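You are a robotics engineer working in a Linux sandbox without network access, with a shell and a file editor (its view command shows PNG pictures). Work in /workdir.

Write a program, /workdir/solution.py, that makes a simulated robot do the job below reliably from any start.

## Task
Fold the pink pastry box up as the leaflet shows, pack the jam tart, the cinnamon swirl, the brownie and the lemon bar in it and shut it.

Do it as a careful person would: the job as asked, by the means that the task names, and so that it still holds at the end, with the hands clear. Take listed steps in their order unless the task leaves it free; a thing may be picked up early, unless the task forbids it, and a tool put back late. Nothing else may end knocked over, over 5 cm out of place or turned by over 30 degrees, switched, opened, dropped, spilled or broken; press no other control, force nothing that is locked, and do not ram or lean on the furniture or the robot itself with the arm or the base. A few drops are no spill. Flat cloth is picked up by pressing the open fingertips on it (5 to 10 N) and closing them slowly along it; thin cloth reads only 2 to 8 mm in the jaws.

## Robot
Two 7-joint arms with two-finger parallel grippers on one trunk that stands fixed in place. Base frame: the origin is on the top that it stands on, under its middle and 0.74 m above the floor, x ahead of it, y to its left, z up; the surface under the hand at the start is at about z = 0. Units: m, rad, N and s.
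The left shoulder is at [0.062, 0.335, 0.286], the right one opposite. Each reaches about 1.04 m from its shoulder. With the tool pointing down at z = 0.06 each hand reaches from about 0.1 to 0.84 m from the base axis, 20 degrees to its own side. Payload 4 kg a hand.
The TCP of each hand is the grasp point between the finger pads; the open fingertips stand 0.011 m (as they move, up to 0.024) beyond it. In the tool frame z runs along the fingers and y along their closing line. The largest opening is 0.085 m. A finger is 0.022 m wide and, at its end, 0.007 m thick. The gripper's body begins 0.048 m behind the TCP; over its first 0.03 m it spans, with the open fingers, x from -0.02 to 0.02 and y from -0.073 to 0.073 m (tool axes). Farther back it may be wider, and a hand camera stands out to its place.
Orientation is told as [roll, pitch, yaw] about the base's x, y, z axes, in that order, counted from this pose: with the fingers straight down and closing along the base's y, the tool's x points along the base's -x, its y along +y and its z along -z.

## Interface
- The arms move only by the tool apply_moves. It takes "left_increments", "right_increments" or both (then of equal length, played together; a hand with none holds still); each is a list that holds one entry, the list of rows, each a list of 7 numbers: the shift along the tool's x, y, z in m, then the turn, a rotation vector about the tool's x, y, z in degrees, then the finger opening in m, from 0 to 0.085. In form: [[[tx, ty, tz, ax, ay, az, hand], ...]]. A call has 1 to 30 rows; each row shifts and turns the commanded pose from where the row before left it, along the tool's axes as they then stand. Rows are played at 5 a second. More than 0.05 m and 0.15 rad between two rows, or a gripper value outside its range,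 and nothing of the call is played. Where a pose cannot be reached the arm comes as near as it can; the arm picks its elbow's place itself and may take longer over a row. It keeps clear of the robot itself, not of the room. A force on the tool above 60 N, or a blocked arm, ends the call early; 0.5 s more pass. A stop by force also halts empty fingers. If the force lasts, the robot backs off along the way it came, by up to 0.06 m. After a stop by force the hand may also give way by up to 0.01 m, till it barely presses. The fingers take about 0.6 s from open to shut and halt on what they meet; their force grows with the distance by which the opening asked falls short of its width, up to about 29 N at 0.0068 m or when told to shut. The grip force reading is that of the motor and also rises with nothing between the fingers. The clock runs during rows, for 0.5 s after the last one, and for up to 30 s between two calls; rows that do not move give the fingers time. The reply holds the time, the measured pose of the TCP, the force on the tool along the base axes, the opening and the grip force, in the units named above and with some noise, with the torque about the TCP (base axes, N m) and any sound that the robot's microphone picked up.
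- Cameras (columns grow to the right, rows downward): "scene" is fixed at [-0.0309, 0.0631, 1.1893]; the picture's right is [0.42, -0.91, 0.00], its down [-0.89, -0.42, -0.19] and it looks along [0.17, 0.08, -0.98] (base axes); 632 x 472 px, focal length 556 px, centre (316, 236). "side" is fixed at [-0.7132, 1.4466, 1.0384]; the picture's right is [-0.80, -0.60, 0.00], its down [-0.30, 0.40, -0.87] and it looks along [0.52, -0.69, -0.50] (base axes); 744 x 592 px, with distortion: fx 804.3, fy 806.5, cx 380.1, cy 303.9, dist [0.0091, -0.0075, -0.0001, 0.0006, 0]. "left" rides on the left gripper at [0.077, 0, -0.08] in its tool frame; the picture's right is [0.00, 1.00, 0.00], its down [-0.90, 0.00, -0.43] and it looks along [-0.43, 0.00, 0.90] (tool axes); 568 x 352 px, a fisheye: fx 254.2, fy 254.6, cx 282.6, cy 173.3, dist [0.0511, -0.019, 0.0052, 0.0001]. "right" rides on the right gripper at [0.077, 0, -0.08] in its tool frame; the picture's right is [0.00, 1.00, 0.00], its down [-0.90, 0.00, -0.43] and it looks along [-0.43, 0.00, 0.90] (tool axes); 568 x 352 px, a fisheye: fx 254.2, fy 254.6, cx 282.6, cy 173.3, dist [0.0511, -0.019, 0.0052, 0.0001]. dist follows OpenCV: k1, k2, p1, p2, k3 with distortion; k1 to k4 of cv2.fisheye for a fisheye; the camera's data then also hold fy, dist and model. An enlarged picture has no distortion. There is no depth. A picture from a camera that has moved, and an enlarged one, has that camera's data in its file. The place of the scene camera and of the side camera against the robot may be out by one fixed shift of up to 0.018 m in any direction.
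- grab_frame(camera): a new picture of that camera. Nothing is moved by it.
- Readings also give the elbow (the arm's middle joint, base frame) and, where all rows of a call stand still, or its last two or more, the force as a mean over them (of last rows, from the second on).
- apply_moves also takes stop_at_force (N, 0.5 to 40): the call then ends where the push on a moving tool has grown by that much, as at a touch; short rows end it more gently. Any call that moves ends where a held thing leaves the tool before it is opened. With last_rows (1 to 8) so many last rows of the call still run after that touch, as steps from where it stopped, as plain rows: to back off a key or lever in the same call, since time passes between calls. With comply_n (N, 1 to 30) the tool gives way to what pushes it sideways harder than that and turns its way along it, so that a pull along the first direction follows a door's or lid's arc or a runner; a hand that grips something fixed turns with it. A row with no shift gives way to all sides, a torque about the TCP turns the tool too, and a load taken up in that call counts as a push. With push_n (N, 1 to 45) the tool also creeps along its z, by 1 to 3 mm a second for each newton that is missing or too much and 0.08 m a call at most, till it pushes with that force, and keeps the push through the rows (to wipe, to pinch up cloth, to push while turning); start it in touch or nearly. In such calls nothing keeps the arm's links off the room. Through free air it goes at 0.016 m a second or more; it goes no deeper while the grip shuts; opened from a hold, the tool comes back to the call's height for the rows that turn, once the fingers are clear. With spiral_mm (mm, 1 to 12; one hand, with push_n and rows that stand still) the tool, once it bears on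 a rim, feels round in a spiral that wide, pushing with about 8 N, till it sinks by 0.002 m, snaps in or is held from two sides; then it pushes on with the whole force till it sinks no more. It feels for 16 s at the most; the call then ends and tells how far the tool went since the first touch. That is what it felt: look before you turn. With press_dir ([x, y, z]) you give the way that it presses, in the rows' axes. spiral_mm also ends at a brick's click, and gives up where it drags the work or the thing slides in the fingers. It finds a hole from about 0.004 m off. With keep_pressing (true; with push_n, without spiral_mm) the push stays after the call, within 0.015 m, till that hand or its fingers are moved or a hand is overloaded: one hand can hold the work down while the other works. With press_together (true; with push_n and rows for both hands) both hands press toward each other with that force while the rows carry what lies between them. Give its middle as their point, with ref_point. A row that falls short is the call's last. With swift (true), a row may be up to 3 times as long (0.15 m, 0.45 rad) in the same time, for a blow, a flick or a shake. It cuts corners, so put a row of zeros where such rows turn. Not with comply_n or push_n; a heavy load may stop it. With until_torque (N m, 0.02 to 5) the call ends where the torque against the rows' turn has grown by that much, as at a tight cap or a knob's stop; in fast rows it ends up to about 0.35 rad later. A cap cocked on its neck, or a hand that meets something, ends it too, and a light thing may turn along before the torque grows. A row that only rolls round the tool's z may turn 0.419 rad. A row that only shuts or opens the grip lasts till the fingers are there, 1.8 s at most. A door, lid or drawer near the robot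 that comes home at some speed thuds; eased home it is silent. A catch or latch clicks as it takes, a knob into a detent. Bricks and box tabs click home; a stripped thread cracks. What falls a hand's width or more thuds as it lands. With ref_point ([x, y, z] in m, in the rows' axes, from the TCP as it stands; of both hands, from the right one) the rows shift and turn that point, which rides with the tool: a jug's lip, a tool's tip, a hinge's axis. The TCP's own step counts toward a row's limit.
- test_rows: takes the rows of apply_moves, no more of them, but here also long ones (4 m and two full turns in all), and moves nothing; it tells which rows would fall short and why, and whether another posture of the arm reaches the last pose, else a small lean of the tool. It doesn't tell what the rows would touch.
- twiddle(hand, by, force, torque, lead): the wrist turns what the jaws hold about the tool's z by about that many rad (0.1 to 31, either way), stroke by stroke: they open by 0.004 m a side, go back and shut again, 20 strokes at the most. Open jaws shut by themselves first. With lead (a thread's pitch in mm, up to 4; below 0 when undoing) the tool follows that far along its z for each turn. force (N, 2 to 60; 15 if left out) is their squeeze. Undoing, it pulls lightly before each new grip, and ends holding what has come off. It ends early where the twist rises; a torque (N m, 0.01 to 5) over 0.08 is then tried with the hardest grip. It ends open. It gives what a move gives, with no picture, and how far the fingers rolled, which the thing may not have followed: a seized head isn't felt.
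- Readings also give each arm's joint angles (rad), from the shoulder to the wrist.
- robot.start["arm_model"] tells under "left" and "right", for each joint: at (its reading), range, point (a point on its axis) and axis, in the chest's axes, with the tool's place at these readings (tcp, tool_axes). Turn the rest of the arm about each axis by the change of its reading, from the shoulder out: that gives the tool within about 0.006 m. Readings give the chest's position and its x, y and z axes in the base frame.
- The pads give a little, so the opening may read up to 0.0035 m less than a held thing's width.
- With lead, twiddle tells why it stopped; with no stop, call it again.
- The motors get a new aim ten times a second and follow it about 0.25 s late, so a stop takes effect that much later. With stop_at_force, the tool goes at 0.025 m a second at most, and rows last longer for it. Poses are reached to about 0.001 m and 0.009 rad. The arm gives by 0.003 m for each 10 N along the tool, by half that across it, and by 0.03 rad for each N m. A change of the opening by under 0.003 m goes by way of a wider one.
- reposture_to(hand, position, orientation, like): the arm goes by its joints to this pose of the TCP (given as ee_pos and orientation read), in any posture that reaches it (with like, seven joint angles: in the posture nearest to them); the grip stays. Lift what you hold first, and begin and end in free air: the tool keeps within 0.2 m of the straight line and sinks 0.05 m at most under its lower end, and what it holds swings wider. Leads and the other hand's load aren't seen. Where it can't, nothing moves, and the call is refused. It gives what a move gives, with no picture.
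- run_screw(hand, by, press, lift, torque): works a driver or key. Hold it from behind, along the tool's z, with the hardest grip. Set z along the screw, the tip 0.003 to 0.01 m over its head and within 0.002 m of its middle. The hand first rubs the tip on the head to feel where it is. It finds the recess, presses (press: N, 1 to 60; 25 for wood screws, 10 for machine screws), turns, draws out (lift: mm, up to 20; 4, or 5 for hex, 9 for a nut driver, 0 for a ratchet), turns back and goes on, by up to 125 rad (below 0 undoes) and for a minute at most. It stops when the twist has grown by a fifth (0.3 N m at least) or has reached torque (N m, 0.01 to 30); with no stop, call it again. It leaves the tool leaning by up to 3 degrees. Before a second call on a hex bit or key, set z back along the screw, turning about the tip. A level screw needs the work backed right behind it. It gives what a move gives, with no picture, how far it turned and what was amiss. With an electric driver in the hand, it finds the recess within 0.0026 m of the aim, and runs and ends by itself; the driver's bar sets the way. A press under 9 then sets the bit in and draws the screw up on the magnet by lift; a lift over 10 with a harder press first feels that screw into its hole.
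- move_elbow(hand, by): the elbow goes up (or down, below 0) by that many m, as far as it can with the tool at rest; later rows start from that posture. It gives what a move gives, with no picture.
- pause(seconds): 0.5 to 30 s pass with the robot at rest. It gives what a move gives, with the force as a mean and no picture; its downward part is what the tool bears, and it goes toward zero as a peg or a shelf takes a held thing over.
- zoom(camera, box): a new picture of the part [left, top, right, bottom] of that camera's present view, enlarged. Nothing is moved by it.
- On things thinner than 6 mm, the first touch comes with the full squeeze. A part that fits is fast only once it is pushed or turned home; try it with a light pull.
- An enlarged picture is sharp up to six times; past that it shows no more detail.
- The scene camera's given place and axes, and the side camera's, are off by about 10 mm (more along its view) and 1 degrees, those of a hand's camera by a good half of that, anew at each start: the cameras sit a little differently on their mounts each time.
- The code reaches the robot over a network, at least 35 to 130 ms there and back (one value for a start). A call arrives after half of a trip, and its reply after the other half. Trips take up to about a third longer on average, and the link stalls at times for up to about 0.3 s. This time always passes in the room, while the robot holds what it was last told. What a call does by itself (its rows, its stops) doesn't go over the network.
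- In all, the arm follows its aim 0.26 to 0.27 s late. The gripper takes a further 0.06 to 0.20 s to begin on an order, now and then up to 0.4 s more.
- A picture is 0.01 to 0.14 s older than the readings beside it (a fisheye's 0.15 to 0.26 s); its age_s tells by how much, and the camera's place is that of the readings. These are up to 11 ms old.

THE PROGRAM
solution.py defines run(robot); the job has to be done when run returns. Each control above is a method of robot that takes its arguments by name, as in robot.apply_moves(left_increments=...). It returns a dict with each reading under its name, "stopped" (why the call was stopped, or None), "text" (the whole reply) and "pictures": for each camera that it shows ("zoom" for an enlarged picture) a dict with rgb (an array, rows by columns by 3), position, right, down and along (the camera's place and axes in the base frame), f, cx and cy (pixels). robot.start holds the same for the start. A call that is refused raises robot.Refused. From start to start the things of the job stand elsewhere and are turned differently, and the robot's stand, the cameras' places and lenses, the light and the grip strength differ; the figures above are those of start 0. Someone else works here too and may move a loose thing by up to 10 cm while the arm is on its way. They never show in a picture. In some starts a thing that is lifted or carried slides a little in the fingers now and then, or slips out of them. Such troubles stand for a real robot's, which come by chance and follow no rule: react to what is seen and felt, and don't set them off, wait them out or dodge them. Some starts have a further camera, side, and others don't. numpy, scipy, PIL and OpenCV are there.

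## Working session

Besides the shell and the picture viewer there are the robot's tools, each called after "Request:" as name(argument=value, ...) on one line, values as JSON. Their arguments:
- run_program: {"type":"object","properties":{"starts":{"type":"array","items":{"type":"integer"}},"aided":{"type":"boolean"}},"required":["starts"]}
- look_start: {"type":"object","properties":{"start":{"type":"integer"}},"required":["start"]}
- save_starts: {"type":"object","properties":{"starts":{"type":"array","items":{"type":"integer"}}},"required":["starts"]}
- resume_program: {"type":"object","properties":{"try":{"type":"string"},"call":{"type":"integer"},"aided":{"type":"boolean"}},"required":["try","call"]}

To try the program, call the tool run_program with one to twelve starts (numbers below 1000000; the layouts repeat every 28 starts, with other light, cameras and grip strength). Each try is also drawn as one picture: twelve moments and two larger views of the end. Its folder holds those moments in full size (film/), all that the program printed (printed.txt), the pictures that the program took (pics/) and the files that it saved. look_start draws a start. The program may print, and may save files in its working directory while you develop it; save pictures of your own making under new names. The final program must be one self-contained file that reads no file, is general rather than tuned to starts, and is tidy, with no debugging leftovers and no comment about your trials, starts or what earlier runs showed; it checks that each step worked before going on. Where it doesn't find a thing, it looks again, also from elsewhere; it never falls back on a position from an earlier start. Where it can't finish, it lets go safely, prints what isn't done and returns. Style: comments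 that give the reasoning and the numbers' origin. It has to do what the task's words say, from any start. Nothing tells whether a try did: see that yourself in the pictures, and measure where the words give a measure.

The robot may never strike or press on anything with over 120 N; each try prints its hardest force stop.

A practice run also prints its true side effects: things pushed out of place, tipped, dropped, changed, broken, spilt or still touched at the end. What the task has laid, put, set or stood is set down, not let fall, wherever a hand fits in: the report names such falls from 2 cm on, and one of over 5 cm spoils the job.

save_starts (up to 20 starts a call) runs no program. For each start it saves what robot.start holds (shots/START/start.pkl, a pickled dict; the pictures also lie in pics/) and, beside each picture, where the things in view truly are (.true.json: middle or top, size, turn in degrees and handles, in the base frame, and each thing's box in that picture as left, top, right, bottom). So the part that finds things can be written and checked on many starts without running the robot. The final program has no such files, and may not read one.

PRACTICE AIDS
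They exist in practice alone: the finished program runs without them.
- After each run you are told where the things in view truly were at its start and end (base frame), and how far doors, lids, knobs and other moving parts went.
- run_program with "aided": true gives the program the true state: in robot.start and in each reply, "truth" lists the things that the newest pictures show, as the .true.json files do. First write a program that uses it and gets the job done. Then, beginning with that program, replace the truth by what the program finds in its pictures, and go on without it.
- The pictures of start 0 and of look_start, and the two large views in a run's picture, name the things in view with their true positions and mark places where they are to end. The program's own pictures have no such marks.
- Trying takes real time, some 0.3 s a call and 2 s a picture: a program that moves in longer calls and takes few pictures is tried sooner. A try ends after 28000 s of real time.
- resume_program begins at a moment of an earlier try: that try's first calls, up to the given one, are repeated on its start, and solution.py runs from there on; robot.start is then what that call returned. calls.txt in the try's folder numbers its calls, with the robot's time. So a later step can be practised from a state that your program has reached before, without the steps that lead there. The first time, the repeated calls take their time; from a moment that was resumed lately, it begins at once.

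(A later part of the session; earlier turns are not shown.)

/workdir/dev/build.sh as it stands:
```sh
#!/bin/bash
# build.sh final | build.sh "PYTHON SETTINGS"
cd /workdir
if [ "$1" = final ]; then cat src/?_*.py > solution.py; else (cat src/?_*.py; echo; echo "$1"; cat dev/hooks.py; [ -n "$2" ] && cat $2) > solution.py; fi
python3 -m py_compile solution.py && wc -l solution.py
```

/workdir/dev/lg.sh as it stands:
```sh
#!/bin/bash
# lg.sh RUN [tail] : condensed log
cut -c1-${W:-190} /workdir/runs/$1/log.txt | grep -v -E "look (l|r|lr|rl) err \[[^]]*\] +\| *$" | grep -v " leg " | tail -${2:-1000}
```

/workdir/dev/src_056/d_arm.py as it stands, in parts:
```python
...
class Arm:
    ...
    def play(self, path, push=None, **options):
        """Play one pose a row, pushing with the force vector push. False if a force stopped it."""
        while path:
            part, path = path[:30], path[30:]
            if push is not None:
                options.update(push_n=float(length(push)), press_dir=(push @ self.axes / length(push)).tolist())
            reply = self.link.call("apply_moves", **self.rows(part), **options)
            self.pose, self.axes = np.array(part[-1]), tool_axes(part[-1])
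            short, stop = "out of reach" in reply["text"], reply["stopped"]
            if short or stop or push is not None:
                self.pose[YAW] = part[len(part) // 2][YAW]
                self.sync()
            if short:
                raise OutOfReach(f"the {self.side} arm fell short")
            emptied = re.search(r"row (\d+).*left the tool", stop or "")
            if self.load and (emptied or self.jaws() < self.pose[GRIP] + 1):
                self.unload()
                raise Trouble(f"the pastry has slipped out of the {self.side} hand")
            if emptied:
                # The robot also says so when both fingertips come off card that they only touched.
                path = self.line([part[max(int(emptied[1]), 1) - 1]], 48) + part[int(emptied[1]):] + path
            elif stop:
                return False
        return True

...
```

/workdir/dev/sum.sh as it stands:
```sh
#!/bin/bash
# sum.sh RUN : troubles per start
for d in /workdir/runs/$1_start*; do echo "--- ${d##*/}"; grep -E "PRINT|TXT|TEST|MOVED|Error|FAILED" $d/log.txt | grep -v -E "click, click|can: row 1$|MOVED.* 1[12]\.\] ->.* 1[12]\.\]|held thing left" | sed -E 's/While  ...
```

```bash
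cd /workdir && cat src/g_job.py
```

```text
# ---------------------------------------------------------------------------- the job

class Job:
    TRIES = 6
    DRAG_FORCE = 12
    # Overlapping views of the table in the arms' reach, from opposed yaws so that they also
    # calibrate the cameras. The first two draw the hands back from the wall, not yet mapped.
    SURVEY = [("right", 280, -330, 70), ("left", 260, 110, 10), ("right", 400, -230, 180),
              ("right", 280, -420, 280), ("left", 400, 100, 180), ("left", 300, 150, 270)]

    # What has been handled since the box was last inspected: the spot from above which it is
    # best seen, the panel, and the fold angles that may have come of it.
    NO_DOUBT = ((0, 40), "base", [{}])

    def __init__(self, robot):
        self.link = Link(robot)
        self.arms = [Arm(self.link, side) for side in SHOULDERS]
        self.room, self.box = Room(), Tracker()
        self.planner = Planner(self.room, self.box, self.arms)
        self.hover_height = self.planner.hover_height
        self.pastries = order_of_packing()
        self.doubt = self.NO_DOUBT

    # -- moving the hands

    def in_base(self, poses):
        return in_base(poses, self.box.place)

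    def move(self, arm, poses, **how):
        arm.go(*self.in_base(poses), **how)

    def hover(self, pose):
        """The pose, in the base frame, above a pose of the box frame."""
        return changed(self.in_base(pose), Z, self.hover_height())

    def descend(self, arm, pose):
        arm.sink(self.in_base(pose))

    def swing(self, arm, out, radius, first, last, force, step, force_angle):
        """Go on along an arc whose radius has risen from out by first degrees, pushing along it."""
        def spoke(angle):
            return np.array([out, UP]).T @ heading(angle)

        angles = np.linspace(first, last, int(np.radians(abs(last - first)) * radius / step) + 2)
        path = [arm.pose + np.append(radius * (spoke(a) - spoke(first)), np.zeros(3)) for a in angles[1:]]
        if not arm.play(path, push=force * spoke(force_angle)):
            raise Trouble(f"the {arm.side} hand was stopped on its arc")

    def travel(self, arm, goal, make_room=True):
        other = self.planner.other(arm)
        crowded = make_room and gap_between(arm.balls(goal), other.present_balls()) < 25
        route = None if crowded else self.planner.hand_route(arm, goal)
        if route is None and make_room:
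            self.park(other)
            route = self.planner.hand_route(arm, goal)
        if route is None:
            raise OutOfReach(f"the {arm.side} hand has no clear way")
        arm.go(*route, settle=True)
        arm.straighten(roomy=goal[Z] >= HIGH and not arm.load and arm.slack(goal, self.room)[2] > 110)

    def park(self, arm):
        """Put a hand up and out to its own side, where the other arm never needs to be."""
        aside = np.array([240, 120 * np.sign(arm.shoulder[1])])
        yaw = bearing(aside) + np.clip(arm.roll(arm.pose), 60, 300)
        self.travel(arm, np.array([*(arm.shoulder[:2] + aside), HIGH + 80, yaw, 0, arm.pose[GRIP]]), make_room=False)

    def clear_way(self, arm, poses):
        """Park the other hand if it is near the poses that this one is about to go through."""
        other = self.planner.other(arm)
        if gap_between(arm.balls(poses), other.present_balls()).min() < 40:
            self.park(other)

    def set_down(self, arm, pose, leeway=10):
        """Lower the pastry in the hand until it stands, which it should at pose, and let it go.
        It may have slid down in the fingers by the leeway; anything higher is an obstacle."""
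        arm.sink(changed(pose, Z, pose[Z] + PASTRY_HEIGHT + 6))
        for _ in range(4):
            if arm.pose[Z] > pose[Z] + 1:
                arm.feel(UP * (pose[Z] - 2 - arm.pose[Z]), 2.5)
        if arm.pose[Z] > pose[Z] + leeway:
            raise Trouble("the pastry has landed on something")
        arm.unload()
        arm.set_jaws(min(85, arm.jaws() + 6))
        arm.rise(self.hover_height())

    def put_back(self, arm):
        """Return the pastry in a hand to where it was taken, or else lower it where it is."""
        take = arm.load.taken
        with contextlib.suppress(Trouble):
            arm.rise(self.hover_height())
            self.travel(arm, changed(take, Z, self.hover_height()))
            self.set_down(arm, take, PASTRY_HEIGHT)
        if arm.load:
            arm.unload()
            arm.feel(UP * (take[Z] - SLATE_TOP - arm.pose[Z]), 4)

    def let_go(self):
        """Get both hands off the box, whatever they were doing."""
        for arm in self.arms:
            with contextlib.suppress(Trouble):
                if arm.load:
                    self.put_back(arm)
                if arm.jaws() > 0.9 and arm.read("gripper_force") > 3:
                    arm.set_jaws(min(85, arm.jaws() + 20))
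        for arm in sorted(self.arms, key=lambda arm: -arm.pose[Z]):
            with contextlib.suppress(Trouble):
                arm.rise(max(self.hover_height(), arm.pose[Z] + 50 * (arm.pose[Z] < 250)))
        self.box.expect_angles({"base": 0}, 0.01)

    # -- looking

    def view(self, arm):
        picture = self.link.call("grab_frame", camera=arm.side)["pictures"][arm.side]
        return View(picture, arm.side, self.box.mount(arm.side), laden=any(a.load for a in self.arms))

    def views_of(self, spot, target, height):
        """Pictures from above spot, for as long as they are asked for: first from height, then
        from higher up and from other sides."""
        used = []
        for height in (height, HIGH, HIGH, HIGH):
            arm, pose = self.planner.viewpoint(spot, target, height, used)
            self.travel(arm, pose)
            used.append(pose)
            yield self.view(arm)

    def survey(self):
        """Map the table, and find the blank, the slate and the pastries. If something is not
        found, the pictures are taken again from farther out, and then from farther in."""
        for arm in self.arms:
            arm.rise(Room.CLUTTER_HEIGHT + 50)
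            arm.straighten(roomy=False)
        views = []
        for outward in (0, 140, -70):
            for side, x, y, yaw in self.SURVEY:
                arm, y = self.arms[list(SHOULDERS).index(side)], y + outward * np.sign(y)
                if not arm.sighted:
                    # The other hand stands in, as far across as it reaches.
                    arm, y = self.planner.other(arm), np.clip(y, -130, 130)
                with contextlib.suppress(Trouble):
                    self.travel(arm, np.array([x, y, HIGH, yaw, 0, 0.0]))
                    views.append(self.view(arm))
            if views and self.box.explain(views, search=(Room.GRID, np.arange(-180, 180, 4))):
                if self.room.learn(views, [placed(piece.corners, self.box.place) for piece in PIECES]):
                    for pastry in self.pastries:
                        pastry.locate(views, self.room.slate, 100, SLATE_TOP, cell=2)
                    return
        print("The blank or the slate is not in sight.")
        raise GiveUp

    def find_slate(self):
        for view in self.views_of(self.room.slate, self.room.slate, 260):
            if self.room.measure_slate([view]):
                for pastry in self.pastries:
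                    pastry.seen = pastry.locate([view], self.room.slate, 100, SLATE_TOP, cell=2)
                return
        raise Trouble("the slate is not in sight")

    def look(self, *arms):
        """Measure the box again from where the hands are. Returns how far it has moved."""
        before, views = self.box.place, [self.view(arm) for arm in arms if arm.sighted]
        if views and not self.box.explain(views):
            raise Trouble("the box is not as it was")
        return length((self.box.place - before)[:2])

    def found_in(self, views):
        """Whether pictures show the box as it may be, in its place or else, by the last, somewhere near."""
        x, y, yaw = self.box.place
        near = (Map((x - 420, y - 420), (x + 420, y + 420), 4), yaw + np.arange(-60, 61, 4))
        return self.box.explain(views, self.doubt[2]) or self.box.explain(views[-1:], self.doubt[2], near)

    def inspect(self):
        """Find out where the box is and how far it is folded. One picture is believed only if it
        plainly shows what was hoped for; two folds can have the same outline from one place."""
        vantage, panel, outcomes = self.doubt
        self.box.expect_place(self.box.place, 3)
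        before, views = copy.deepcopy(self.box), []
        hoped = outcomes[0].get(panel, self.box.angle(panel))
        spot, target = (placed(point, self.box.place) for point in (vantage, PIECES[INDEX[panel]].corners[:2].mean(0)))
        for view in self.views_of(spot, target, self.hover_height() + 30):
            views.append(view)
            self.box.become(before)
            if self.found_in(views):
                if len(views) > 1 or (self.box.spread(panel) < 4 and abs(self.box.angle(panel) - hoped) < 12):
                    return
        raise Trouble("the box is not in sight")

    # -- moving the box

    def stand_on_blank(self, arm, pose):
        self.travel(arm, changed(pose, Z, HOVER))
        arm.go(changed(pose, Z, pose[Z] + 14), settle=True)
        arm.touch_down(CARD)
        arm.press(self.DRAG_FORCE, keep=True)

    def free_blank(self, origins):
        """The slate may lie on the blank's edge, and is too heavy for the card to be drawn from
        under it. origins holds the slate's first place for as long as that is so."""
        def caught():
            return self.planner.off_slate(border_points(self.box.place, self.box.angles)) < 1

        if caught():
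            arm, poses = self.planner.shove(origins[0])
            self.stand_on_blank(arm, poses[0])
            for change in np.diff(poses, axis=0):
                arm.play([arm.pose + change] * 2, push=-self.DRAG_FORCE * UP)
            arm.go(arm.pose + (0, 0, 6, 0, 0, -8))
            arm.rise(HOVER)
            self.find_slate()
            self.inspect()
            if caught():
                raise Trouble("the slate still lies on the blank")
        origins.clear()

    def drag(self, route):
        """A fingertip grips the card a little better than the table does."""
        arm, (start, end) = self.planner.stroke(route)
        self.clear_way(arm, np.linspace(start, end, 5))
        self.stand_on_blank(arm, start)
        shift = changed(end - start, Z, 0)
        arm.play(arm.line([arm.pose + shift], 8), push=-self.DRAG_FORCE * UP)
        arm.rise(HOVER + 50)
        self.box.expect_place(self.box.place + np.append(0.8 * shift[:2], 0), 12)
        if not (arm.sighted and self.found_in([self.view(arm)])):
            self.inspect()

    def carry(self, route):
        arm, grip, places = self.planner.leg(route)
        self.clear_way(arm, in_base(grip, places))
        self.travel(arm, self.hover(grip))
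        if self.look(arm) > 10:
            return
        self.descend(arm, grip)
        arm.set_jaws(0)
        if not 0.9 < arm.jaws() < 9:
            raise Trouble("no wall is between the fingers")
        places = np.vstack([places[:1], (places[:-2] + places[1:-1] + places[2:]) / 3, places[-1:]])
        arm.go(*in_base(changed(grip, GRIP, 0), places[1:]), step=20, settle=True)
        arm.set_jaws(grip[GRIP])
        arm.rise(self.hover_height())
        self.box.expect_place(places[-1], 3)
        self.look(arm)

    def bring_box(self, options):
        """Slide the box to a place where one of the options can be done, and return that one
        with its run of holds."""
        for _ in range(14):
            option, holds, route = self.planner.choose(options)
            if len(route) == 1:
                return option, holds
            (self.carry if self.planner.grips() else self.drag)(route)
        raise Trouble("the box does not follow the hand")

    # -- the steps

    def pin(self, holder, hold, fold):
        """Stand the holder's fingertip on the card, and leave it pressing."""
        self.descend(holder, hold + np.append(5 * UP, np.zeros(3)))
        for _ in range(2):
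            holder.press(fold.HOLD_FORCE, keep=True)
            if abs(holder.pose[Z] - hold[Z]) < 3:
                break
        else:
            raise Trouble("the holder has not landed where it should")
        if fold.pins_lid:
            self.box.expect_angles({"base": self.box.angle("back wall")}, 2)
        # The push can drag the box along by 2 or 3 mm.
        self.box.expect_place(self.box.place, 2)

    def fold(self, folds):
        """Try one of the folds, and take it off the list if it has come out well."""
        if not any(fold.done(self) for fold in folds):
            option, holds = self.bring_box([option for fold in folds for option in fold.options(self)])
            worker, holder, hold = option.arm, self.planner.other(option.arm), holds[1]
            fold, path = option.tag
            self.travel(holder, self.hover(hold))
            if gap_between(worker.balls(self.hover(path[0])), holder.present_balls()) < 0:
                raise OutOfReach("the hands are in each other's way")
            self.travel(worker, self.hover(path[0]), make_room=False)
            if self.look(worker, holder) > 12:
                return
            self.pin(holder, hold, fold)
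            if self.look(worker, holder) > 8:
                raise Trouble("the box has slid under the holder")
            worker.rehearse(self.in_base(path[:fold.REHEARSED]))
            self.doubt = (fold.vantage, fold.panel, fold.outcomes(self.box))
            fold.perform(self, holder, worker, path)
            self.box.expect_angles(fold.result, 5)
            for arm in (worker, holder):
                arm.rise(self.hover_height())
            self.box.expect_angles({"base": 0}, 0.01)
            self.inspect()
            if not fold.done(self):
                fold.try_harder(self.box)
                raise Trouble(f"the {fold.panel} stands at only {self.box.angle(fold.panel):.0f} degrees")
        self.doubt = self.NO_DOUBT
        folds[:] = [fold for fold in folds if not fold.done(self)]

    def surroundings(self, pastry):
        others = [other for other in self.pastries if other is not pastry and other.place is not None]
        return Surroundings(pastry, others, self.planner)

    def find_pastry(self, pastry):
        """Look for it where it was last known to be, then on the slate, then in the box."""
        for spot in [spot for spot in (pastry.place, self.room.slate, self.box.place) if spot is not None]:
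            for view in itertools.islice(self.views_of(spot, spot, 260), 2):
                self.room.measure_slate([view])
                if pastry.locate([view], spot, 150, SLATE_TOP, cell=2):
                    pastry.locate([view], pastry.place, 15, self.surroundings(pastry).foot)
                    return
        raise Trouble(f"the {pastry.name} is not in sight")

    def pick(self, pastry, arm, take):
        """Pick a pastry up, about as planned in take. A hand that cannot see has the other look."""
        planned, width = pastry.place, take[GRIP]
        pastry.missed.append((arm, take))
        take = changed(take, GRIP, width + Surroundings.SPARE)
        if not arm.sighted:
            self.find_pastry(pastry)
        self.travel(arm, changed(take, Z, self.hover_height()))
        there = not arm.sighted or pastry.locate([self.view(arm)], planned, 25, pastry.foot)
        pastry.seen = False
        if not there or length((pastry.place - planned)[:2]) > 15:
            raise Trouble(f"the {pastry.name} is not where it was")
        take[:2] += (pastry.place - planned)[:2]
        if not pastry.round:
            take[YAW] += wrap(2 * (pastry.place - planned)[2]) / 2
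        arm.sink(take)
        # Asking for 4 mm less than its width squeezes it with 6 to 11 N.
        arm.set_jaws(width - 4)
        arm.go(arm.pose, settle=True)
        if abs(arm.jaws() - width) > 2.8:
            raise Trouble(f"the {pastry.name} is not between the fingers")
        arm.load, pastry.taken, pastry.missed = pastry, arm.pose, []
        arm.rise(self.hover_height())

    def rescue(self, pastry):
        """A pastry that lies tilted, on the card or hard by the robot cannot be gripped so that it
        fits its slot. It is first taken, by whatever grasp there is, to where it lies flat and free."""
        arm, take, put = self.surroundings(pastry).into_the_open()
        self.pick(pastry, arm, take)
        put[YAW:] = arm.pose[YAW:]
        self.travel(arm, changed(put, Z, self.hover_height()))
        self.set_down(arm, put, np.inf)
        self.inspect()
        self.find_pastry(pastry)

    def place(self, pastry):
        option, _ = self.bring_box(list(self.surroundings(pastry).into_slot()))
        arm = option.arm
        self.pick(pastry, arm, option.tag)
        put = changed(option.poses[0], GRIP, arm.pose[GRIP])
        self.travel(arm, self.hover(put))
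        if self.look(arm) > 10:
            raise Trouble("the box has been moved")
        self.set_down(arm, self.in_base(put))
        # The hand has felt it stand there, which holds unless a picture shows it elsewhere.
        pastry.place, view = pastry.slot_in(self.box), self.view(arm)
        if not self.box.explain([view]):
            self.inspect()
        pastry.locate([view], pastry.place, 30, CARD)
        if pastry.misfit(self.box) > 12:
            raise Trouble(f"the {pastry.name} has missed its slot")

    def pack(self, pastries):
        """Put the first of the pastries in its slot, and take it off the list."""
        pastry = pastries[0]
        for packed in set(self.pastries) - set(pastries):
            packed.place, packed.foot = packed.slot_in(self.box), CARD
        # A pastry that falls on the lid presses it to the table: the tray rears up, or the back crease opens.
        wall = self.box.angle("back wall")
        self.doubt = ((0, 100), "base", [{"base": a, "back wall": b} for a, b in ((0, wall), (wall, wall), (0, 2))])
        if not pastry.seen:
            self.find_pastry(pastry)
        if pastry.misfit(self.box) > 5:
            around = self.surroundings(pastry)
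            if not (around.flat and list(around.grasps())):
                self.rescue(pastry)
            self.box.expect_angles({"base": 0}, 0.01)
            self.room.move_slate(self.room.slate, [stray.place for stray in pastries if stray.foot == 0])
            self.place(pastry)
        self.doubt = self.NO_DOUBT
        pastries.remove(pastry)

    def attempt(self, what, step, items):
        """Call step until it has worked off all the items, each within so many tries."""
        self.planner.failed.clear()
        failures, lost, cramped = 0, False, False
        while items:
            try:
                if cramped:
                    for arm in self.arms:
                        self.park(arm)
                if lost:
                    self.inspect()
                count, lost, cramped = len(items), False, False
                step(items)
                failures *= len(items) == count
            except Trouble as trouble:
                failures, lost, cramped = failures + 1, True, isinstance(trouble, OutOfReach)
                print(f"While trying to {what}: {trouble}.")
                self.let_go()
                if failures == self.TRIES:
                    raise GiveUp from trouble
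                if failures > (1 if cramped else 2):
                    self.planner.failed.append(self.box.place)

    def run(self):
        steps = [(what, self.fold, folds) for what, folds in leaflet_steps()]
        steps += [("pack the pastries", self.pack, list(self.pastries)),
                  ("get under the lid", self.fold, [LiftLid()]), ("shut the lid", self.fold, [Shut()])]
        try:
            self.survey()
            steps.insert(0, ("free the blank", self.free_blank, [self.room.slate]))
            while steps:
                self.attempt(*steps[0])
                steps.pop(0)
            print("The box is folded, packed and shut.")
        except (GiveUp, Trouble):
            print("Not done: " + "; ".join(step[0] for step in steps) + ".")
        self.let_go()


def run(robot):
    Job(robot).run()
```

```bash
cd /workdir && ls runs/056_start117/pics | grep png | tail -42 | tr '\n' ' '; echo; awk '$1>=560 && $1<=660' runs/056_start117/calls.txt | cut -c1-60 | tr '\n' ';' | sed 's/apply_moves/m/g; s/grab_frame/PIC/g; s/ s / /g'
```

```text
613_right.png 614_left.png 634_right.png 637_right.png 641_right.png 643_right.png 649_right.png 650_left.png 654_right.png 655_left.png 674_right.png 678_right.png 682_right.png 684_right.png 688_left.png 695_left.png 698_right.png 699_left.png 703_right.png 704_left.png 724_right.png 727_right.png 731_right.png 733_right.png 737_left.png 745_left.png 748_right.png 749_left.png 753_right.png 754_left.png 773_right.png 776_right.png 781_right.png 783_right.png 787_left.png 794_left.png 797_right.png 798_left.png 802_right.png 803_left.png 823_right.png 826_right.png 
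560 1264.3 PIC;561 1264.3 PIC;562 1264.7 test_rows;563 1266.3 m;564 1269.5 m;565 1271.0 m;566 1280.3 m;567 1283.1 m;568 1285.9 m;569 1287.3 m;570 1291.3 m;571 1295.7 m;572 1298.3 m;573 1299.3 m;574 1300.7 m;575 1302.3 m;576 1306.8 pause;577 1308.2 m;578 1309.6 m;579 1313.6 m;580 1313.7 PIC;581 1318.3 m;582 1320.8 reposture_to;583 1320.9 PIC;584 1324.1 m;585 1325.5 m;586 1327.9 m;587 1328.0 PIC;588 1333.0 m;589 1333.0 PIC;590 1337.5 m;591 1339.6 reposture_to;592 1340.8 m;593 1345.8 m;594 1345.8 PIC;595 1345.9 PIC;596 1347.9 m;597 1349.3 m;598 1351.1 m;599 1351.2 PIC;600 1351.2 PIC;601 1351.6 test_rows;602 1353.2 m;603 1356.4 m;604 1358.0 m;605 1367.3 m;606 1370.1 m;607 1372.9 m;608 1374.3 m;609 1378.3 m;610 1382.5 m;611 1385.0 m;612 1386.0 m;613 1387.4 m;614 1389.0 m;615 1393.6 pause;616 1395.0 m;617 1396.4 m;618 1400.7 m;619 1400.7 PIC;620 1405.3 m;621 1408.1 reposture_to;622 1408.1 PIC;623 1411.6 m;624 1413.0 m;625 1416.4 m;626 1416.5 PIC;627 1421.5 m;628 1421.6 PIC;629 1431.8 m;630 1433.8 reposture_to;631 1440.6 m;632 1440.7 PIC;633 1442.5 m;634 1445.1 m;635 1446.1 m;636 1447.9 m;637 1449.2 m;638 1451.0 m;639 1451.1 PIC;640 1457.5 m;641 1462.3 m;642 1462.3 PIC;643 1462.4 PIC;644 1464.5 m;645 1465.7 m;646 1467.5 m;647 1467.6 PIC;648 1467.7 PIC;649 1468.1 test_rows;650 1469.7 m;651 1472.8 m;652 1474.4 m;653 1483.7 m;654 1486.5 m;655 1489.3 m;656 1490.7 m;657 1494.7 m;658 1499.1 m;659 1501.7 m;660 1502.8 m;
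```

```bash
cd /workdir && dev/build.sh "TRIES=3" && awk '$1>=515 && $1<=562' runs/056_start117/calls.txt | cut -c1-60 | tr '\n' ';' | sed 's/apply_moves/m/g; s/grab_frame/PIC/g; s/ s / /g'
```

```text
2362 solution.py
515 1171.3 m;516 1172.3 m;517 1173.3 m;518 1174.3 m;519 1175.1 m;520 1176.7 m;521 1176.8 PIC;522 1187.7 m;523 1187.7 PIC;524 1189.3 m;525 1191.8 m;526 1193.0 m;527 1196.4 m;528 1197.8 m;529 1199.3 m;530 1199.4 PIC;531 1205.8 m;532 1208.4 m;533 1208.5 PIC;534 1208.6 PIC;535 1210.3 m;536 1211.5 m;537 1213.3 m;538 1213.4 PIC;539 1213.5 PIC;540 1213.9 test_rows;541 1215.3 m;542 1218.5 m;543 1220.1 m;544 1229.3 m;545 1231.9 m;546 1233.3 m;547 1234.7 m;548 1237.8 m;549 1237.9 PIC;550 1246.0 m;551 1247.1 move_elbow;552 1247.2 PIC;553 1253.4 m;554 1259.2 m;555 1259.2 PIC;556 1259.3 PIC;557 1261.2 m;558 1262.4 m;559 1264.2 m;560 1264.3 PIC;561 1264.3 PIC;562 1264.7 test_rows;
```

Request:
run_program(starts=[117,119], aided=true)

```text
start 117: the program ran to its end; ended at 1275 s after 556 calls; force stops 0; side effects: none; picture: runs/057_start117/film.png
truly, at the start (base frame, m): pink pastry box middle [0.15, 0.088, 0.001], turned -96.0 degrees; jam tart middle [0.218, -0.304, 0.017], turned -82.0 degrees; pink pastry box inside top [0.152, 0.088, 0.002], turned -96.0 degrees; cinnamon swirl middle [0.233, -0.387, 0.017], turned -42.0 degrees; brownie middle [0.311, -0.294, 0.017], turned -74.0 degrees; lemon bar middle [0.324, -0.376, 0.017], turned -162.0 degrees; pink pastry box lid flap middle [0.42, 0.059, 0.001], turned to 0.0 degrees (shut 90.0, open 0.0); serving slate middle [0.271, -0.339, 0.004], turned -82.0 degrees; pink pastry box right lid wing middle [0.327, -0.029, 0.001], turned to 0.0 degrees (shut 90.0, open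 0.0); pink pastry box lid middle [0.334, 0.068, 0.001], turned to 0.0 degrees (shut 90.0, open 0.0); pink pastry box left lid wing middle [0.348, 0.166, 0.001], turned to 0.0 degrees (shut 90.0, open 0.0); pink pastry box right back ear middle [0.232, -0.029, 0.001], turned to 0.0 degrees (shut 90.0, open 0.0); pink pastry box back wall middle [0.244, 0.078, 0.001], turned to -0.0 degrees (shut 90.0, open 0.0)
truly, at the end (base frame, m): pink pastry box middle [0.447, -0.051, 0.001], turned -176.0 degrees; jam tart middle [0.418, -0.077, 0.011], turned 4.0 degrees; pink pastry box inside top [0.448, -0.052, 0.002], turned -176.0 degrees; cinnamon swirl middle [0.476, -0.082, 0.011], turned -38.0 degrees; brownie middle [0.488, -0.034, 0.011], turned -11.0 degrees; lemon bar middle [0.43, -0.037, 0.011], turned 168.0 degrees; pink pastry box wall top middle [0.443, 0.014, 0.055], turned to 89.5 degrees (shut 90.0, open 0.0); pink pastry box lid flap middle [0.443, 0.008, 0.032], turned to 87.7 degrees (shut 90.0, open 0.0); pink pastry box front wall middle [0.443, 0.017, 0.028], turned to 89.5 degrees (shut 90.0, open 0.0); pink pastry box inner wall middle [0.443, 0.011, 0.028], turned to 89.7 degrees (shut 90.0, open 0.0); pink pastry box lid middle [0.448, -0.056, 0.055], turned to 92.1 degrees (shut 90.0, open 0.0); pink pastry box left front ear middle [0.495, 0.018, 0.028], turned to 89.6 degrees (shut 90.0, open 0.0); pink pastry box right front ear middle [0.391, 0.01, 0.028], turned to 89.6 degrees (shut 90.0, open 0.0); pink pastry box right lid wing middle [0.37, -0.058, 0.035], turned to 88.1 degrees (shut 90.0, open 0.0); pink pastry box right side middle [0.366, -0.056, 0.028], turned to 89.4 degrees (shut 90.0, open 0.0); pink pastry box right back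 ear middle [0.4, -0.119, 0.028], turned to 89.5 degrees (shut 90.0, open 0.0)
truly, parts that move: pink pastry box lid flap turns from 90 (shut) to 0 (open) degrees: 0 at the start, -1.8 to 119.9 on the way, 87.7 at the end; pink pastry box right lid wing turns from 90 (shut) to 0 (open) degrees: 0 at the start, 0 to 148.8 on the way, 88.1 at the end; pink pastry box lid turns from 90 (shut) to 0 (open) degrees: 0 at the start, -0.6 to 92.5 on the way, 92.1 at the end; pink pastry box left lid wing turns from 90 (shut) to 0 (open) degrees: 0 at the start, 0 to 151.9 on the way, 88.1 at the end; pink pastry box right back ear turns from 90 (shut) to 0 (open) degrees: 0 at the start, -19.1 to 140.2 on the way, 89.5 at the end; pink pastry box back wall turns from 90 (shut) to 0 (open) degrees: -0 at the start, -0.1 to 90.5 on the way, 87.8 at the end; pink pastry box left back ear turns from 90 (shut) to 0 (open) degrees: 0 at the start, -12.3 to 141 on the way, 89.5 at the end; pink pastry box left side turns from 90 (shut) to 0 (open) degrees: -0 at the start, -0 to 143.8 on the way, 89.4 at the end

start 119: the program ran to its end; ended at 1007 s after 428 calls; force stops 0; side effects: none; picture: runs/057_start119/film.png
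truly, at the start (base frame, m): pink pastry box middle [0.222, 0.17, 0.001], turned -122.0 degrees; jam tart middle [0.288, -0.164, 0.017], turned -105.0 degrees; pink pastry box inside top [0.223, 0.17, 0.002], turned -122.0 degrees; cinnamon swirl middle [0.27, -0.246, 0.017], turned -65.0 degrees; brownie middle [0.378, -0.19, 0.017], turned -97.0 degrees; lemon bar middle [0.359, -0.271, 0.017], turned 175.0 degrees; pink pastry box lid middle [0.378, 0.073, 0.001], turned to 0.0 degrees (shut 90.0, open 0.0); pink pastry box back wall middle [0.302, 0.12, 0.001], turned to -0.0 degrees (shut 90.0, open 0.0); pink pastry box right lid wing middle [0.33, -0.012, 0.001], turned to 0.0 degrees (shut 90.0, open 0.0); pink pastry box lid flap middle [0.452, 0.027, 0.001], turned to 0.0 degrees (shut 90.0, open 0.0); pink pastry box left lid wing middle [0.433, 0.154, 0.001], turned to 0.0 degrees (shut 90.0, open 0.0); serving slate middle [0.323, -0.217, 0.004], turned -105.0 degrees; pink pastry box right back ear middle [0.244, 0.029, 0.001], turned to 0.0 degrees (shut 90.0, open 0.0); pink pastry box left back ear middle [0.358, 0.212, 0.001], turned to 0.0 degrees (shut 90.0, open 0.0); pink pastry box right side middle [0.165, 0.078, 0.001], turned to -0.0 degrees (shut 90.0, open 0.0); pink pastry box left side middle [0.279, 0.262, 0.001], turned to -0.0 degrees (shut 90.0, open 0.0)
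truly, at the end (base frame, m): pink pastry box middle [0.5, 0.022, 0.001], turned 87.0 degrees; jam tart middle [0.336, -0.166, 0.017], turned -118.0 degrees; pink pastry box inside top [0.498, 0.022, 0.002], turned 87.0 degrees; cinnamon swirl middle [0.301, -0.24, 0.017], turned -79.0 degrees; brownie middle [0.419, -0.211, 0.017], turned -111.0 degrees; lemon bar middle [0.381, -0.284, 0.017], turned 161.0 degrees; pink pastry box wall top middle [0.565, 0.019, 0.055], turned to 88.3 degrees (shut 90.0, open 0.0); pink pastry box lid flap middle [0.253, 0.035, 0.093], turned to 27.3 degrees (shut 90.0, open 0.0); pink pastry box inner wall middle [0.562, 0.019, 0.029], turned to 90.9 degrees (shut 90.0, open 0.0); pink pastry box front wall middle [0.567, 0.018, 0.028], turned to 89.5 degrees (shut 90.0, open 0.0); pink pastry box left side middle [0.495, -0.059, 0.028], turned to 89.3 degrees (shut 90.0, open 0.0); pink pastry box left front ear middle [0.562, -0.033, 0.028], turned to 89.6 degrees (shut 90.0, open 0.0); pink pastry box right front ear middle [0.567, 0.071, 0.028], turned to 89.6 degrees (shut 90.0, open 0.0); pink pastry box right side middle [0.504, 0.103, 0.028], turned to 89.1 degrees (shut 90.0, open 0.0); pink pastry box left back ear middle [0.429, -0.027, 0.028], turned to 84.1 degrees (shut 90.0, open 0.0); pink pastry box right back ear middle [0.435, 0.078, 0.028], turned to 83.6 degrees (shut 90.0, open 0.0)
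truly, parts that move: pink pastry box lid turns from 90 (shut) to 0 (open) degrees: 0 at the start, -0.6 to 10.9 on the way, -0.6 at the end; pink pastry box back wall turns from 90 (shut) to 0 (open) degrees: -0 at the start, -0.5 to 85.7 on the way, 24.5 at the end; pink pastry box right lid wing turns from 90 (shut) to 0 (open) degrees: 0 at the start, 0 to 0.4 on the way, 0.3 at the end; pink pastry box lid flap turns from 90 (shut) to 0 (open) degrees: 0 at the start, -0.2 to 86.7 on the way, 27.3 at the end; pink pastry box left lid wing turns from 90 (shut) to 0 (open) degrees: 0 at the start, 0 to 0.2 on the way, 0.2 at the end; pink pastry box right back ear turns from 90 (shut) to 0 (open) degrees: 0 at the start, -15 to 139.1 on the way, 83.6 at the end; pink pastry box left back ear turns from 90 (shut) to 0 (open) degrees: 0 at the start, -13.5 to 141.8 on the way, 84.1 at the end; pink pastry box right side turns from 90 (shut) to 0 (open) degrees: -0 at the start, -0 to 145.1 on the way, 89.1 at the end
```

```bash
cd /workdir && dev/sum.sh 057; echo; dev/lg.sh 057_start119 40
```

```text
--- 057_start117
[1270 #554] PRINT The box is folded, packed and shut.
--- 057_start119
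[312 #121]    MOVED jam tart [ 288. -164.   17.] -> [ 336. -166.   17.] -118.0 0
[312 #121]    MOVED cinnamon swirl [ 270. -246.   17.] -> [ 301. -240.   17.] -79.0 0
[312 #121]    MOVED brownie [ 378. -190.   17.] -> [ 419. -211.   17.] -111.0 0
[312 #121]    MOVED lemon bar [ 359. -271.   17.] -> [ 381. -284.   17.] 161.0 0
[321 #126]    MOVED pastry box leaflet [502. 488. 133.] -> [511. 545. 133.] -93.0 0
[521 #217] PRINT lock the inner wall: the right hand met something.
[854 #368]    TEST right hand would fall short: row 6, 7, 8 (row 6: the arm would meet the other arm; short by 0.025 m and 0.0 rad; another posture of
[854 #368] PRINT raise the back wall: the right arm would fall short.
[918 #397]    TXT right hand out of reach, approached as far as the arm can: row 6 (row 6: the arm would meet the robot's body; short by 0.003 m and 0
[918 #397] PRINT raise the back wall: the right arm fell short.
[921 #399]    TXT right hand out of reach, approached as far as the arm can: row 1 (row 1: the arm would meet the other arm; short by 0.021 m and 0.0 
[922 #400]    MOVED pink pastry box [471.  70.   1.] -> [578.  66.   1.] 88.0 0

[456 #178]   INSPECT r err [-0.7  1.3  0.4] | Rs=84 Ls=85 Rfe=84 Lfe=86 F=51 T=55 I=7 | 
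[456 #178] == lock the inner wall real 585
[456 #178] choose front wall r [180.   0.] hold [  3.5  58.5 225.   12. ] [344.8 130.8  27.4] -> stay (0.1s)
[487 #198]    TXT stopped in row 2 (right hand): the held thing left the tool; the commanded pose is now the measured one
[521 #217] PRINT While trying to lock the inner wall: the right hand met something.
[527 #221]   INSPECT r err [ 1.1  1.4 -0.3] | Rs=86 Ls=86 Rfe=85 Lfe=86 F=52 T=55 I=52 | T-4 I+12
[534 #224]   INSPECT rr err [ 1.1  1.2 -0.4] | Rs=86 Ls=86 Rfe=85 Lfe=86 F=52 T=55 I=52 | I+12
[534 #224] choose front wall r [180.   0.] hold [  6.4  61.4 225.   22. ] [346.4 130.5  26.6] -> stay (4.0s)
[546 #228]   look rl err [ 0.6  1.6 -0. ]  | T-7 I+11
[554 #233]   look rl err [ 1.   1.6 -0. ]  | T-8 I+11
[598 #258]    TXT heard: click, click
[605 #263]   INSPECT r err [ 0.7  0.5 -0.2] |  | 
[605 #263] == fold in the back ears real 816
[605 #263] choose right back ear l [0. 0.] hold [-22. -30.  90.  12.] [345.4 130.8  26.8] -> [345.4  50.8  36.8] (7.0s)
[645 #276] choose right back ear l [0. 0.] hold [-22. -30.  90.  12.] [347.6  47.7  36.8] -> stay (0.4s)
[695 #296]   INSPECT l err [-0.1 -1.  -0.2] | Rbe=82 | 
[695 #296] choose left back ear r [90.  0.] hold [ 50.  10. 180.  12.] [347.5  51.1  36.8] -> stay (0.2s)
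[751 #318]   INSPECT r err [ 0.1 -0.9 -0.4] | Rbe=82 Lbe=84 | 
[751 #318] == get hold of the lid real 983
[751 #318] choose flap r [270.   0.] hold [  3.5 156.5 135.   12. ] [348.6  50.3  36.6] -> [468.6  70.3  86.6] (6.4s)
[781 #329] choose flap r [270.   0.] hold [  3.5 156.5 135.   12. ] [468.2  70.1  86.6] -> stay (0.1s)
[842 #358]   INSPECT r err [-1.1  0.4 -0.5] | T=88 Rbe=82 Lbe=83 Fl=44 | 
[842 #358] == raise the back wall real 1176
[842 #358] choose back wall r [180.   0.] hold [ 28.5  -3.5 135.   12. ] [468.5  69.9  86.5] -> stay (0.1s)
[854 #368]    TEST right hand would fall short: row 6, 7, 8 (row 6: the arm would meet the other arm; short by 0.025 m and 0.0 rad; another posture of the arm reaches the last pose)
[854 #368] PRINT While trying to raise the back wall: the right arm would fall short.
[880 #376] choose back wall r [180.   0.] hold [ 28.5  -3.5 135.   12. ] [469.4  69.6  86.5] -> stay (0.2s)
[918 #397]    TXT right hand out of reach, approached as far as the arm can: row 6 (row 6: the arm would meet the robot's body; short by 0.003 m and 0.0 rad)
[918 #397] PRINT While trying to raise the back wall: the right arm fell short.
[921 #399]    TXT right hand out of reach, approached as far as the arm can: row 1 (row 1: the arm would meet the other arm; short by 0.021 m and 0.0 rad)
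[922 #400]    MOVED pink pastry box [471.  70.   1.] -> [578.  66.   1.] 88.0 0
[939 #404]   INSPECT l FAILED bel [402] err [ -0.6 109.3  -1.5] | T=88 Rbe=84 Lbe=84 B=26 Fl=27 | B-26 Fl+17
[939 #404]   INSPECT-search l err [-2.   1.  -0.8] | T=88 Rbe=84 Lbe=84 B=26 Fl=27 | 
[939 #404] choose back wall l [0. 0.] hold [-28.5  -3.5  45.   12. ] [577.   64.   87.2] -> [497.   24.   87.2] (7.2s)
[981 #413] choose back wall l [0. 0.] hold [-3.5 -3.5 45.  12. ] [499.   21.3  86.9] -> stay (0.2s)
[1000 #424]    TEST left hand would fall short: row 7, 8 (row 7: the arm would meet the other arm; short by 0.082 m and 0.0 rad; another posture of the arm reaches the last pose)
[1000 #424] PRINT While trying to raise the back wall: the left arm would fall short.
[1004 #426] PRINT Not done: raise the back wall; fold the lid's wings; fold the lid's flap; pack the pastries; get under the lid; shut the lid.
[1007 #428] END real 1417
[1007 #428] T=88 Rbe=84 Lbe=84 B=24 Fl=27 {'brownie': ([-237.0, 69.0, 17.0], 0), 'lemon bar': ([-312.0, 103.0, 17.0], 0), 'cinnamon swirl': ([-272.0, 185.0, 17.0], 0), 'jam tart': ([-196.0, 
```

```bash
cd /workdir && python3 - <<'E'
import cv2, numpy as np, glob, re
fs=sorted(glob.glob('runs/056_start117/pics/*.png'), key=lambda f:int(re.findall(r'(\d+)_',f.split('/')[-1])[0]))
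print([f.split('/')[-1] for f in fs if 570<int(f.split('/')[-1].split('_')[0])<640])
E
```

```text
['573_left.png', '575_left.png', '582_left.png', '586_right.png', '587_left.png', '591_right.png', '592_left.png', '602_left.png', '605_right.png', '608_right.png', '609_left.png', '613_right.png', '614_left.png', '634_right.png', '637_right.png']
```

```bash
cd /workdir && python3 - <<'E'
import cv2, numpy as np
d='runs/056_start117/pics/'
ims=[cv2.imread(d+f) for f in ['582_left.png','591_right.png','592_left.png','602_left.png','605_right.png','634_right.png']]
cv2.imwrite('/tmp/v.png', np.vstack([np.hstack(ims[:2]),np.hstack(ims[2:4]),np.hstack(ims[4:])]))
E
dev/lg.sh 057_start119 | head -32
```

```text
[35 #16]   look-search rlrrll err [0.9 0.7 0.4]  | 
[35 #16]   locate brownie True err [ 2. -1.  1.] true [ 378. -190.  -97.] 0.017 0
[35 #16]   locate lemon bar True err [ 1.  0. -1.] true [ 359. -271.  175.] 0.017 0
[35 #16]   locate cinnamon swirl True err [2. 1. 0.] true [ 270. -246.  -65.] 0.017 0
[35 #16]   locate jam tart True err [ 0. -1.  0.] true [ 288. -164. -105.] 0.017 0
[35 #16] survey [ 222.1  168.9 -121.6] slate [ 325.  -216.    76.5] [array([ 380., -191.,   84.]), array([ 360., -271.,  174.]), array([ 272., -245.,    0.]), array([ 288., -165.,    0.])] (
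[35 #16] == free the blank real 62
[35 #16] == put up the sides real 62
[35 #16] choose right side r [360.   0.] hold [-64.4   6.4 315.   22. ] [ 222.1  168.9 -121.6] -> stay (0.8s)
[113 #44]   INSPECT r err [0.2 1.6 0. ] | Rs=86 | 
[113 #44] choose left side l [360.   0.] hold [ 47.  -0. 180.  12.] [ 223.3  170.  -122. ] -> [323.3  10.  -92. ] (3.8s)
[135 #53] choose left side l [360.   0.] hold [ 47.  -0. 180.  12.] [323.9   8.2 -92.5] -> stay (0.0s)
[196 #80]   INSPECT r err [-0.6  0.9 -0.5] | Rs=86 Ls=85 | 
[196 #80] == fold in the front ears real 268
[196 #80] choose right front ear r [  0. -12.] hold [-30.  50.   0.  12.] [324.9   9.6 -92.5] -> [324.9 129.6 -92.5] (5.1s)
[228 #92] choose right front ear r [  0. -12.] hold [-45.  50.   0.   0.] [324.  130.2 -93. ] -> stay (0.6s)
[283 #114]   INSPECT r err [-1.   0.4  0.2] | Rs=86 Ls=85 Rfe=84 | 
[283 #114] choose left front ear r [180. -12.] hold [ 25.  50. 225.   0.] [324.5 129.9 -92.8] -> [344.5 129.9  27.2] (8.6s)
[312 #121]    MOVED jam tart [ 288. -164.   17.] -> [ 336. -166.   17.] -118.0 0
[312 #121]    MOVED cinnamon swirl [ 270. -246.   17.] -> [ 301. -240.   17.] -79.0 0
[312 #121]    MOVED brownie [ 378. -190.   17.] -> [ 419. -211.   17.] -111.0 0
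[312 #121]    MOVED lemon bar [ 359. -271.   17.] -> [ 381. -284.   17.] 161.0 0
[316 #125] choose left front ear r [180. -12.] hold [ 25.  50. 225.   0.] [344.6 129.9  27.4] -> stay (0.3s)
[321 #126]    MOVED pastry box leaflet [502. 488. 133.] -> [511. 545. 133.] -93.0 0
[371 #147]   INSPECT r err [0.3 0.4 0.1] | Rs=86 Ls=86 Rfe=83 Lfe=86 | 
[371 #147] == raise the front wall real 473
[371 #147] choose front wall r [90.  0.] hold [  5.  55. 180.  12.] [345.1 130.5  27.1] -> stay (0.1s)
[456 #178]   INSPECT r err [-0.7  1.3  0.4] | Rs=84 Ls=85 Rfe=84 Lfe=86 F=51 T=55 I=7 | 
[456 #178] == lock the inner wall real 585
[456 #178] choose front wall r [180.   0.] hold [  3.5  58.5 225.   12. ] [344.8 130.8  27.4] -> stay (0.1s)
[487 #198]    TXT stopped in row 2 (right hand): the held thing left the tool; the commanded pose is now the measured one
[521 #217] PRINT While trying to lock the inner wall: the right hand met something.
```

View /tmp/v.png

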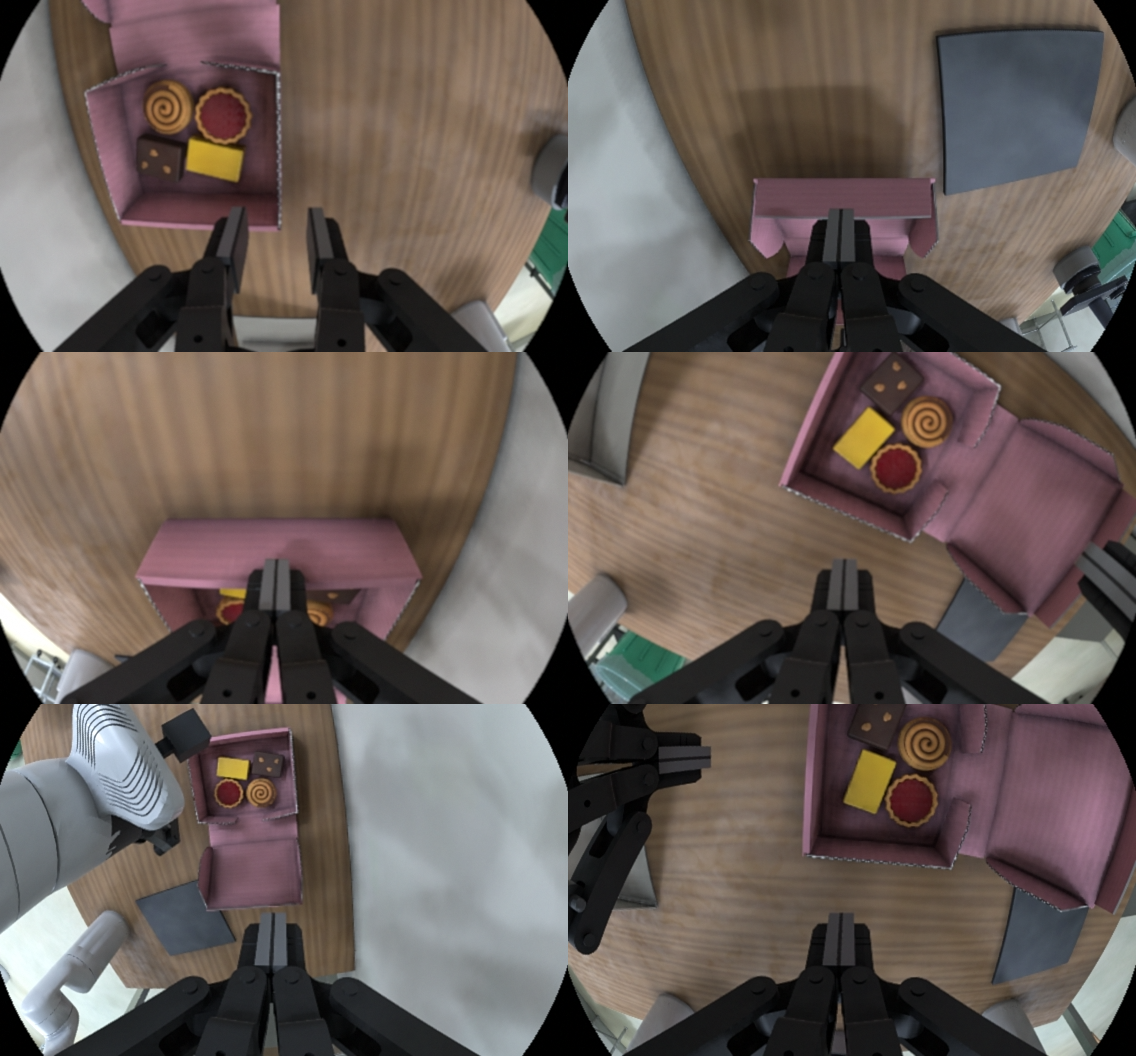

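```bash
cd /workdir && cat > dev/probe_state.py <<'E'
import numpy as np
def run(robot):
    s = robot.start
    print({k: s[k] for k in s if k.endswith(("ee_pos", "force", "orientation")) or k == "stopped"})
    for c in ("side", "scene", "left", "right"):
        try:
            r = robot.grab_frame(camera=c)
        except robot.Refused:
            continue
        if c == "scene":
            for t in r.get("truth", []):
                print(t["name"].replace("pink pastry box", "b"), t.get("centre"), t.get("now"), t.get("yaw"), t.get("tilt"))
E
cp dev/probe_state.py solution.py
```

```text
(no output)
```

Request:
resume_program(try="056_start117", call=545, aided=true)

```text
start 117: the program ran to its end; ended at 1222 s after 4 calls; force stops 0; side effects: pastry box inner is still touched; pastry box lid is still touched; picture: runs/058_start117/film.png
truly, at the start (base frame, m): pink pastry box middle [0.15, 0.088, 0.001], turned -96.0 degrees; jam tart middle [0.218, -0.304, 0.017], turned -82.0 degrees; pink pastry box inside top [0.152, 0.088, 0.002], turned -96.0 degrees; cinnamon swirl middle [0.233, -0.387, 0.017], turned -42.0 degrees; brownie middle [0.311, -0.294, 0.017], turned -74.0 degrees; lemon bar middle [0.324, -0.376, 0.017], turned -162.0 degrees; pink pastry box lid flap middle [0.42, 0.059, 0.001], turned to 0.0 degrees (shut 90.0, open 0.0); serving slate middle [0.271, -0.339, 0.004], turned -82.0 degrees; pink pastry box right lid wing middle [0.327, -0.029, 0.001], turned to 0.0 degrees (shut 90.0, open 0.0); pink pastry box lid middle [0.334, 0.068, 0.001], turned to 0.0 degrees (shut 90.0, open 0.0); pink pastry box left lid wing middle [0.348, 0.166, 0.001], turned to 0.0 degrees (shut 90.0, open 0.0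); pink pastry box right back ear middle [0.232, -0.029, 0.001], turned to 0.0 degrees (shut 90.0, open 0.0); pink pastry box back wall middle [0.244, 0.078, 0.001], turned to -0.0 degrees (shut 90.0, open 0.0)
truly, at the end (base frame, m): pink pastry box middle [0.48, -0.068, 0.001], turned 175.0 degrees; jam tart middle [0.446, -0.088, 0.011], turned -5.0 degrees; cinnamon swirl middle [0.502, -0.103, 0.011], turned -48.0 degrees; lemon bar middle [0.465, -0.047, 0.011], turned 161.0 degrees; pink pastry box inner wall middle [0.486, 0.011, 0.05], turned to 55.3 degrees (shut 90.0, open 0.0); pink pastry box wall top middle [0.489, 0.037, 0.041], turned to 64.7 degrees (shut 90.0, open 0.0); pink pastry box lid middle [0.476, -0.115, 0.116], turned to 16.6 degrees (shut 90.0, open 0.0); pink pastry box lid flap middle [0.479, -0.074, 0.178], turned to 68.9 degrees (shut 90.0, open 0.0); pink pastry box front wall middle [0.487, 0.019, 0.02], turned to 43.6 degrees (shut 90.0, open 0.0); pink pastry box left front ear middle [0.538, -0.015, 0.029], turned to 103.6 degrees (shut 90.0, open 0.0); pink pastry box right front ear middle [0.432, -0.004, 0.028], turned to 100.1 degrees (shut 90.0, open 0.0); pink pastry box left lid wing middle [0.556, -0.102, 0.113], turned to 86.7 degrees (shut 90.0, open 0.0); pink pastry box right lid wing middle [0.4, -0.088, 0.113], turned to 88.3 degrees (shut 90.0, open 0.0); pink pastry box left side middle [0.562, -0.075, 0.028], turned to 87.0 degrees (shut 90.0, open 0.0); pink pastry box right side middle [0.399, -0.061, 0.028], turned to 89.0 degrees (shut 90.0, open 0.0); pink pastry box back wall middle [0.474, -0.134, 0.028], turned to 90.5 degrees (shut 90.0, open 0.0)
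truly, parts that move: pink pastry box lid flap turns from 90 (shut) to 0 (open) degrees: 0 at the start, -1.6 to 118.1 on the way, 68.9 at the end; pink pastry box right lid wing turns from 90 (shut) to 0 (open) degrees: 0 at the start, 0 to 150 on the way, 88.3 at the end; pink pastry box lid turns from 90 (shut) to 0 (open) degrees: 0 at the start, -0.7 to 16.7 on the way, 16.6 at the end; pink pastry box left lid wing turns from 90 (shut) to 0 (open) degrees: 0 at the start, 0 to 147.2 on the way, 86.7 at the end; pink pastry box right back ear turns from 90 (shut) to 0 (open) degrees: 0 at the start, -20.2 to 140.2 on the way, 82.5 at the end; pink pastry box back wall turns from 90 (shut) to 0 (open) degrees: -0 at the start, -0.4 to 90.5 on the way, 90.5 at the end; pink pastry box left back ear turns from 90 (shut) to 0 (open) degrees: 0 at the start, -3.8 to 136 on the way, 78.6 at the end; pink pastry box left side turns from 90 (shut) to 0 (open) degrees: -0 at the start, -0 to 139.5 on the way, 87 at the end
{'stopped': None, 'left_ee_pos': [0.4879, 0.0122, 0.0763], 'left_orientation': [0.002, -0.216, -1.658], 'left_force': [-1.7, 2.3, 11.6], 'left_gripper_force': 11.1, 'right_ee_pos': [0.4773, -0.124, 0.1645], 'right_orientation': [0.0, -0.241, 1.48], 'right_force': [-0.2, -0.8, -0.4], 'right_gripper_force': 11.1}
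b [0.48, -0.068, 0.001] None 175.0 0
jam tart [0.446, -0.088, 0.011] None -5.0 0
b inside None None 175.0 None
cinnamon swirl [0.502, -0.103, 0.011] None -48.0 0
brownie [0.525, -0.058, 0.011] None -19.0 0
lemon bar [0.465, -0.047, 0.011] None 161.0 0
b inner wall [0.486, 0.011, 0.05] 55.3 None None
b lid [0.476, -0.115, 0.116] 16.7 None None
b lid flap [0.479, -0.074, 0.178] 68.9 None None
b front wall [0.487, 0.019, 0.02] 43.6 None None
b right front ear [0.432, -0.004, 0.028] 100.1 None None
b left lid wing [0.556, -0.101, 0.113] 86.7 None None
b right lid wing [0.4, -0.088, 0.113] 88.3 None None
b left side [0.562, -0.075, 0.028] 87.0 None None
b right side [0.399, -0.061, 0.028] 89.0 None None
b back wall [0.474, -0.134, 0.028] 90.5 None None
```

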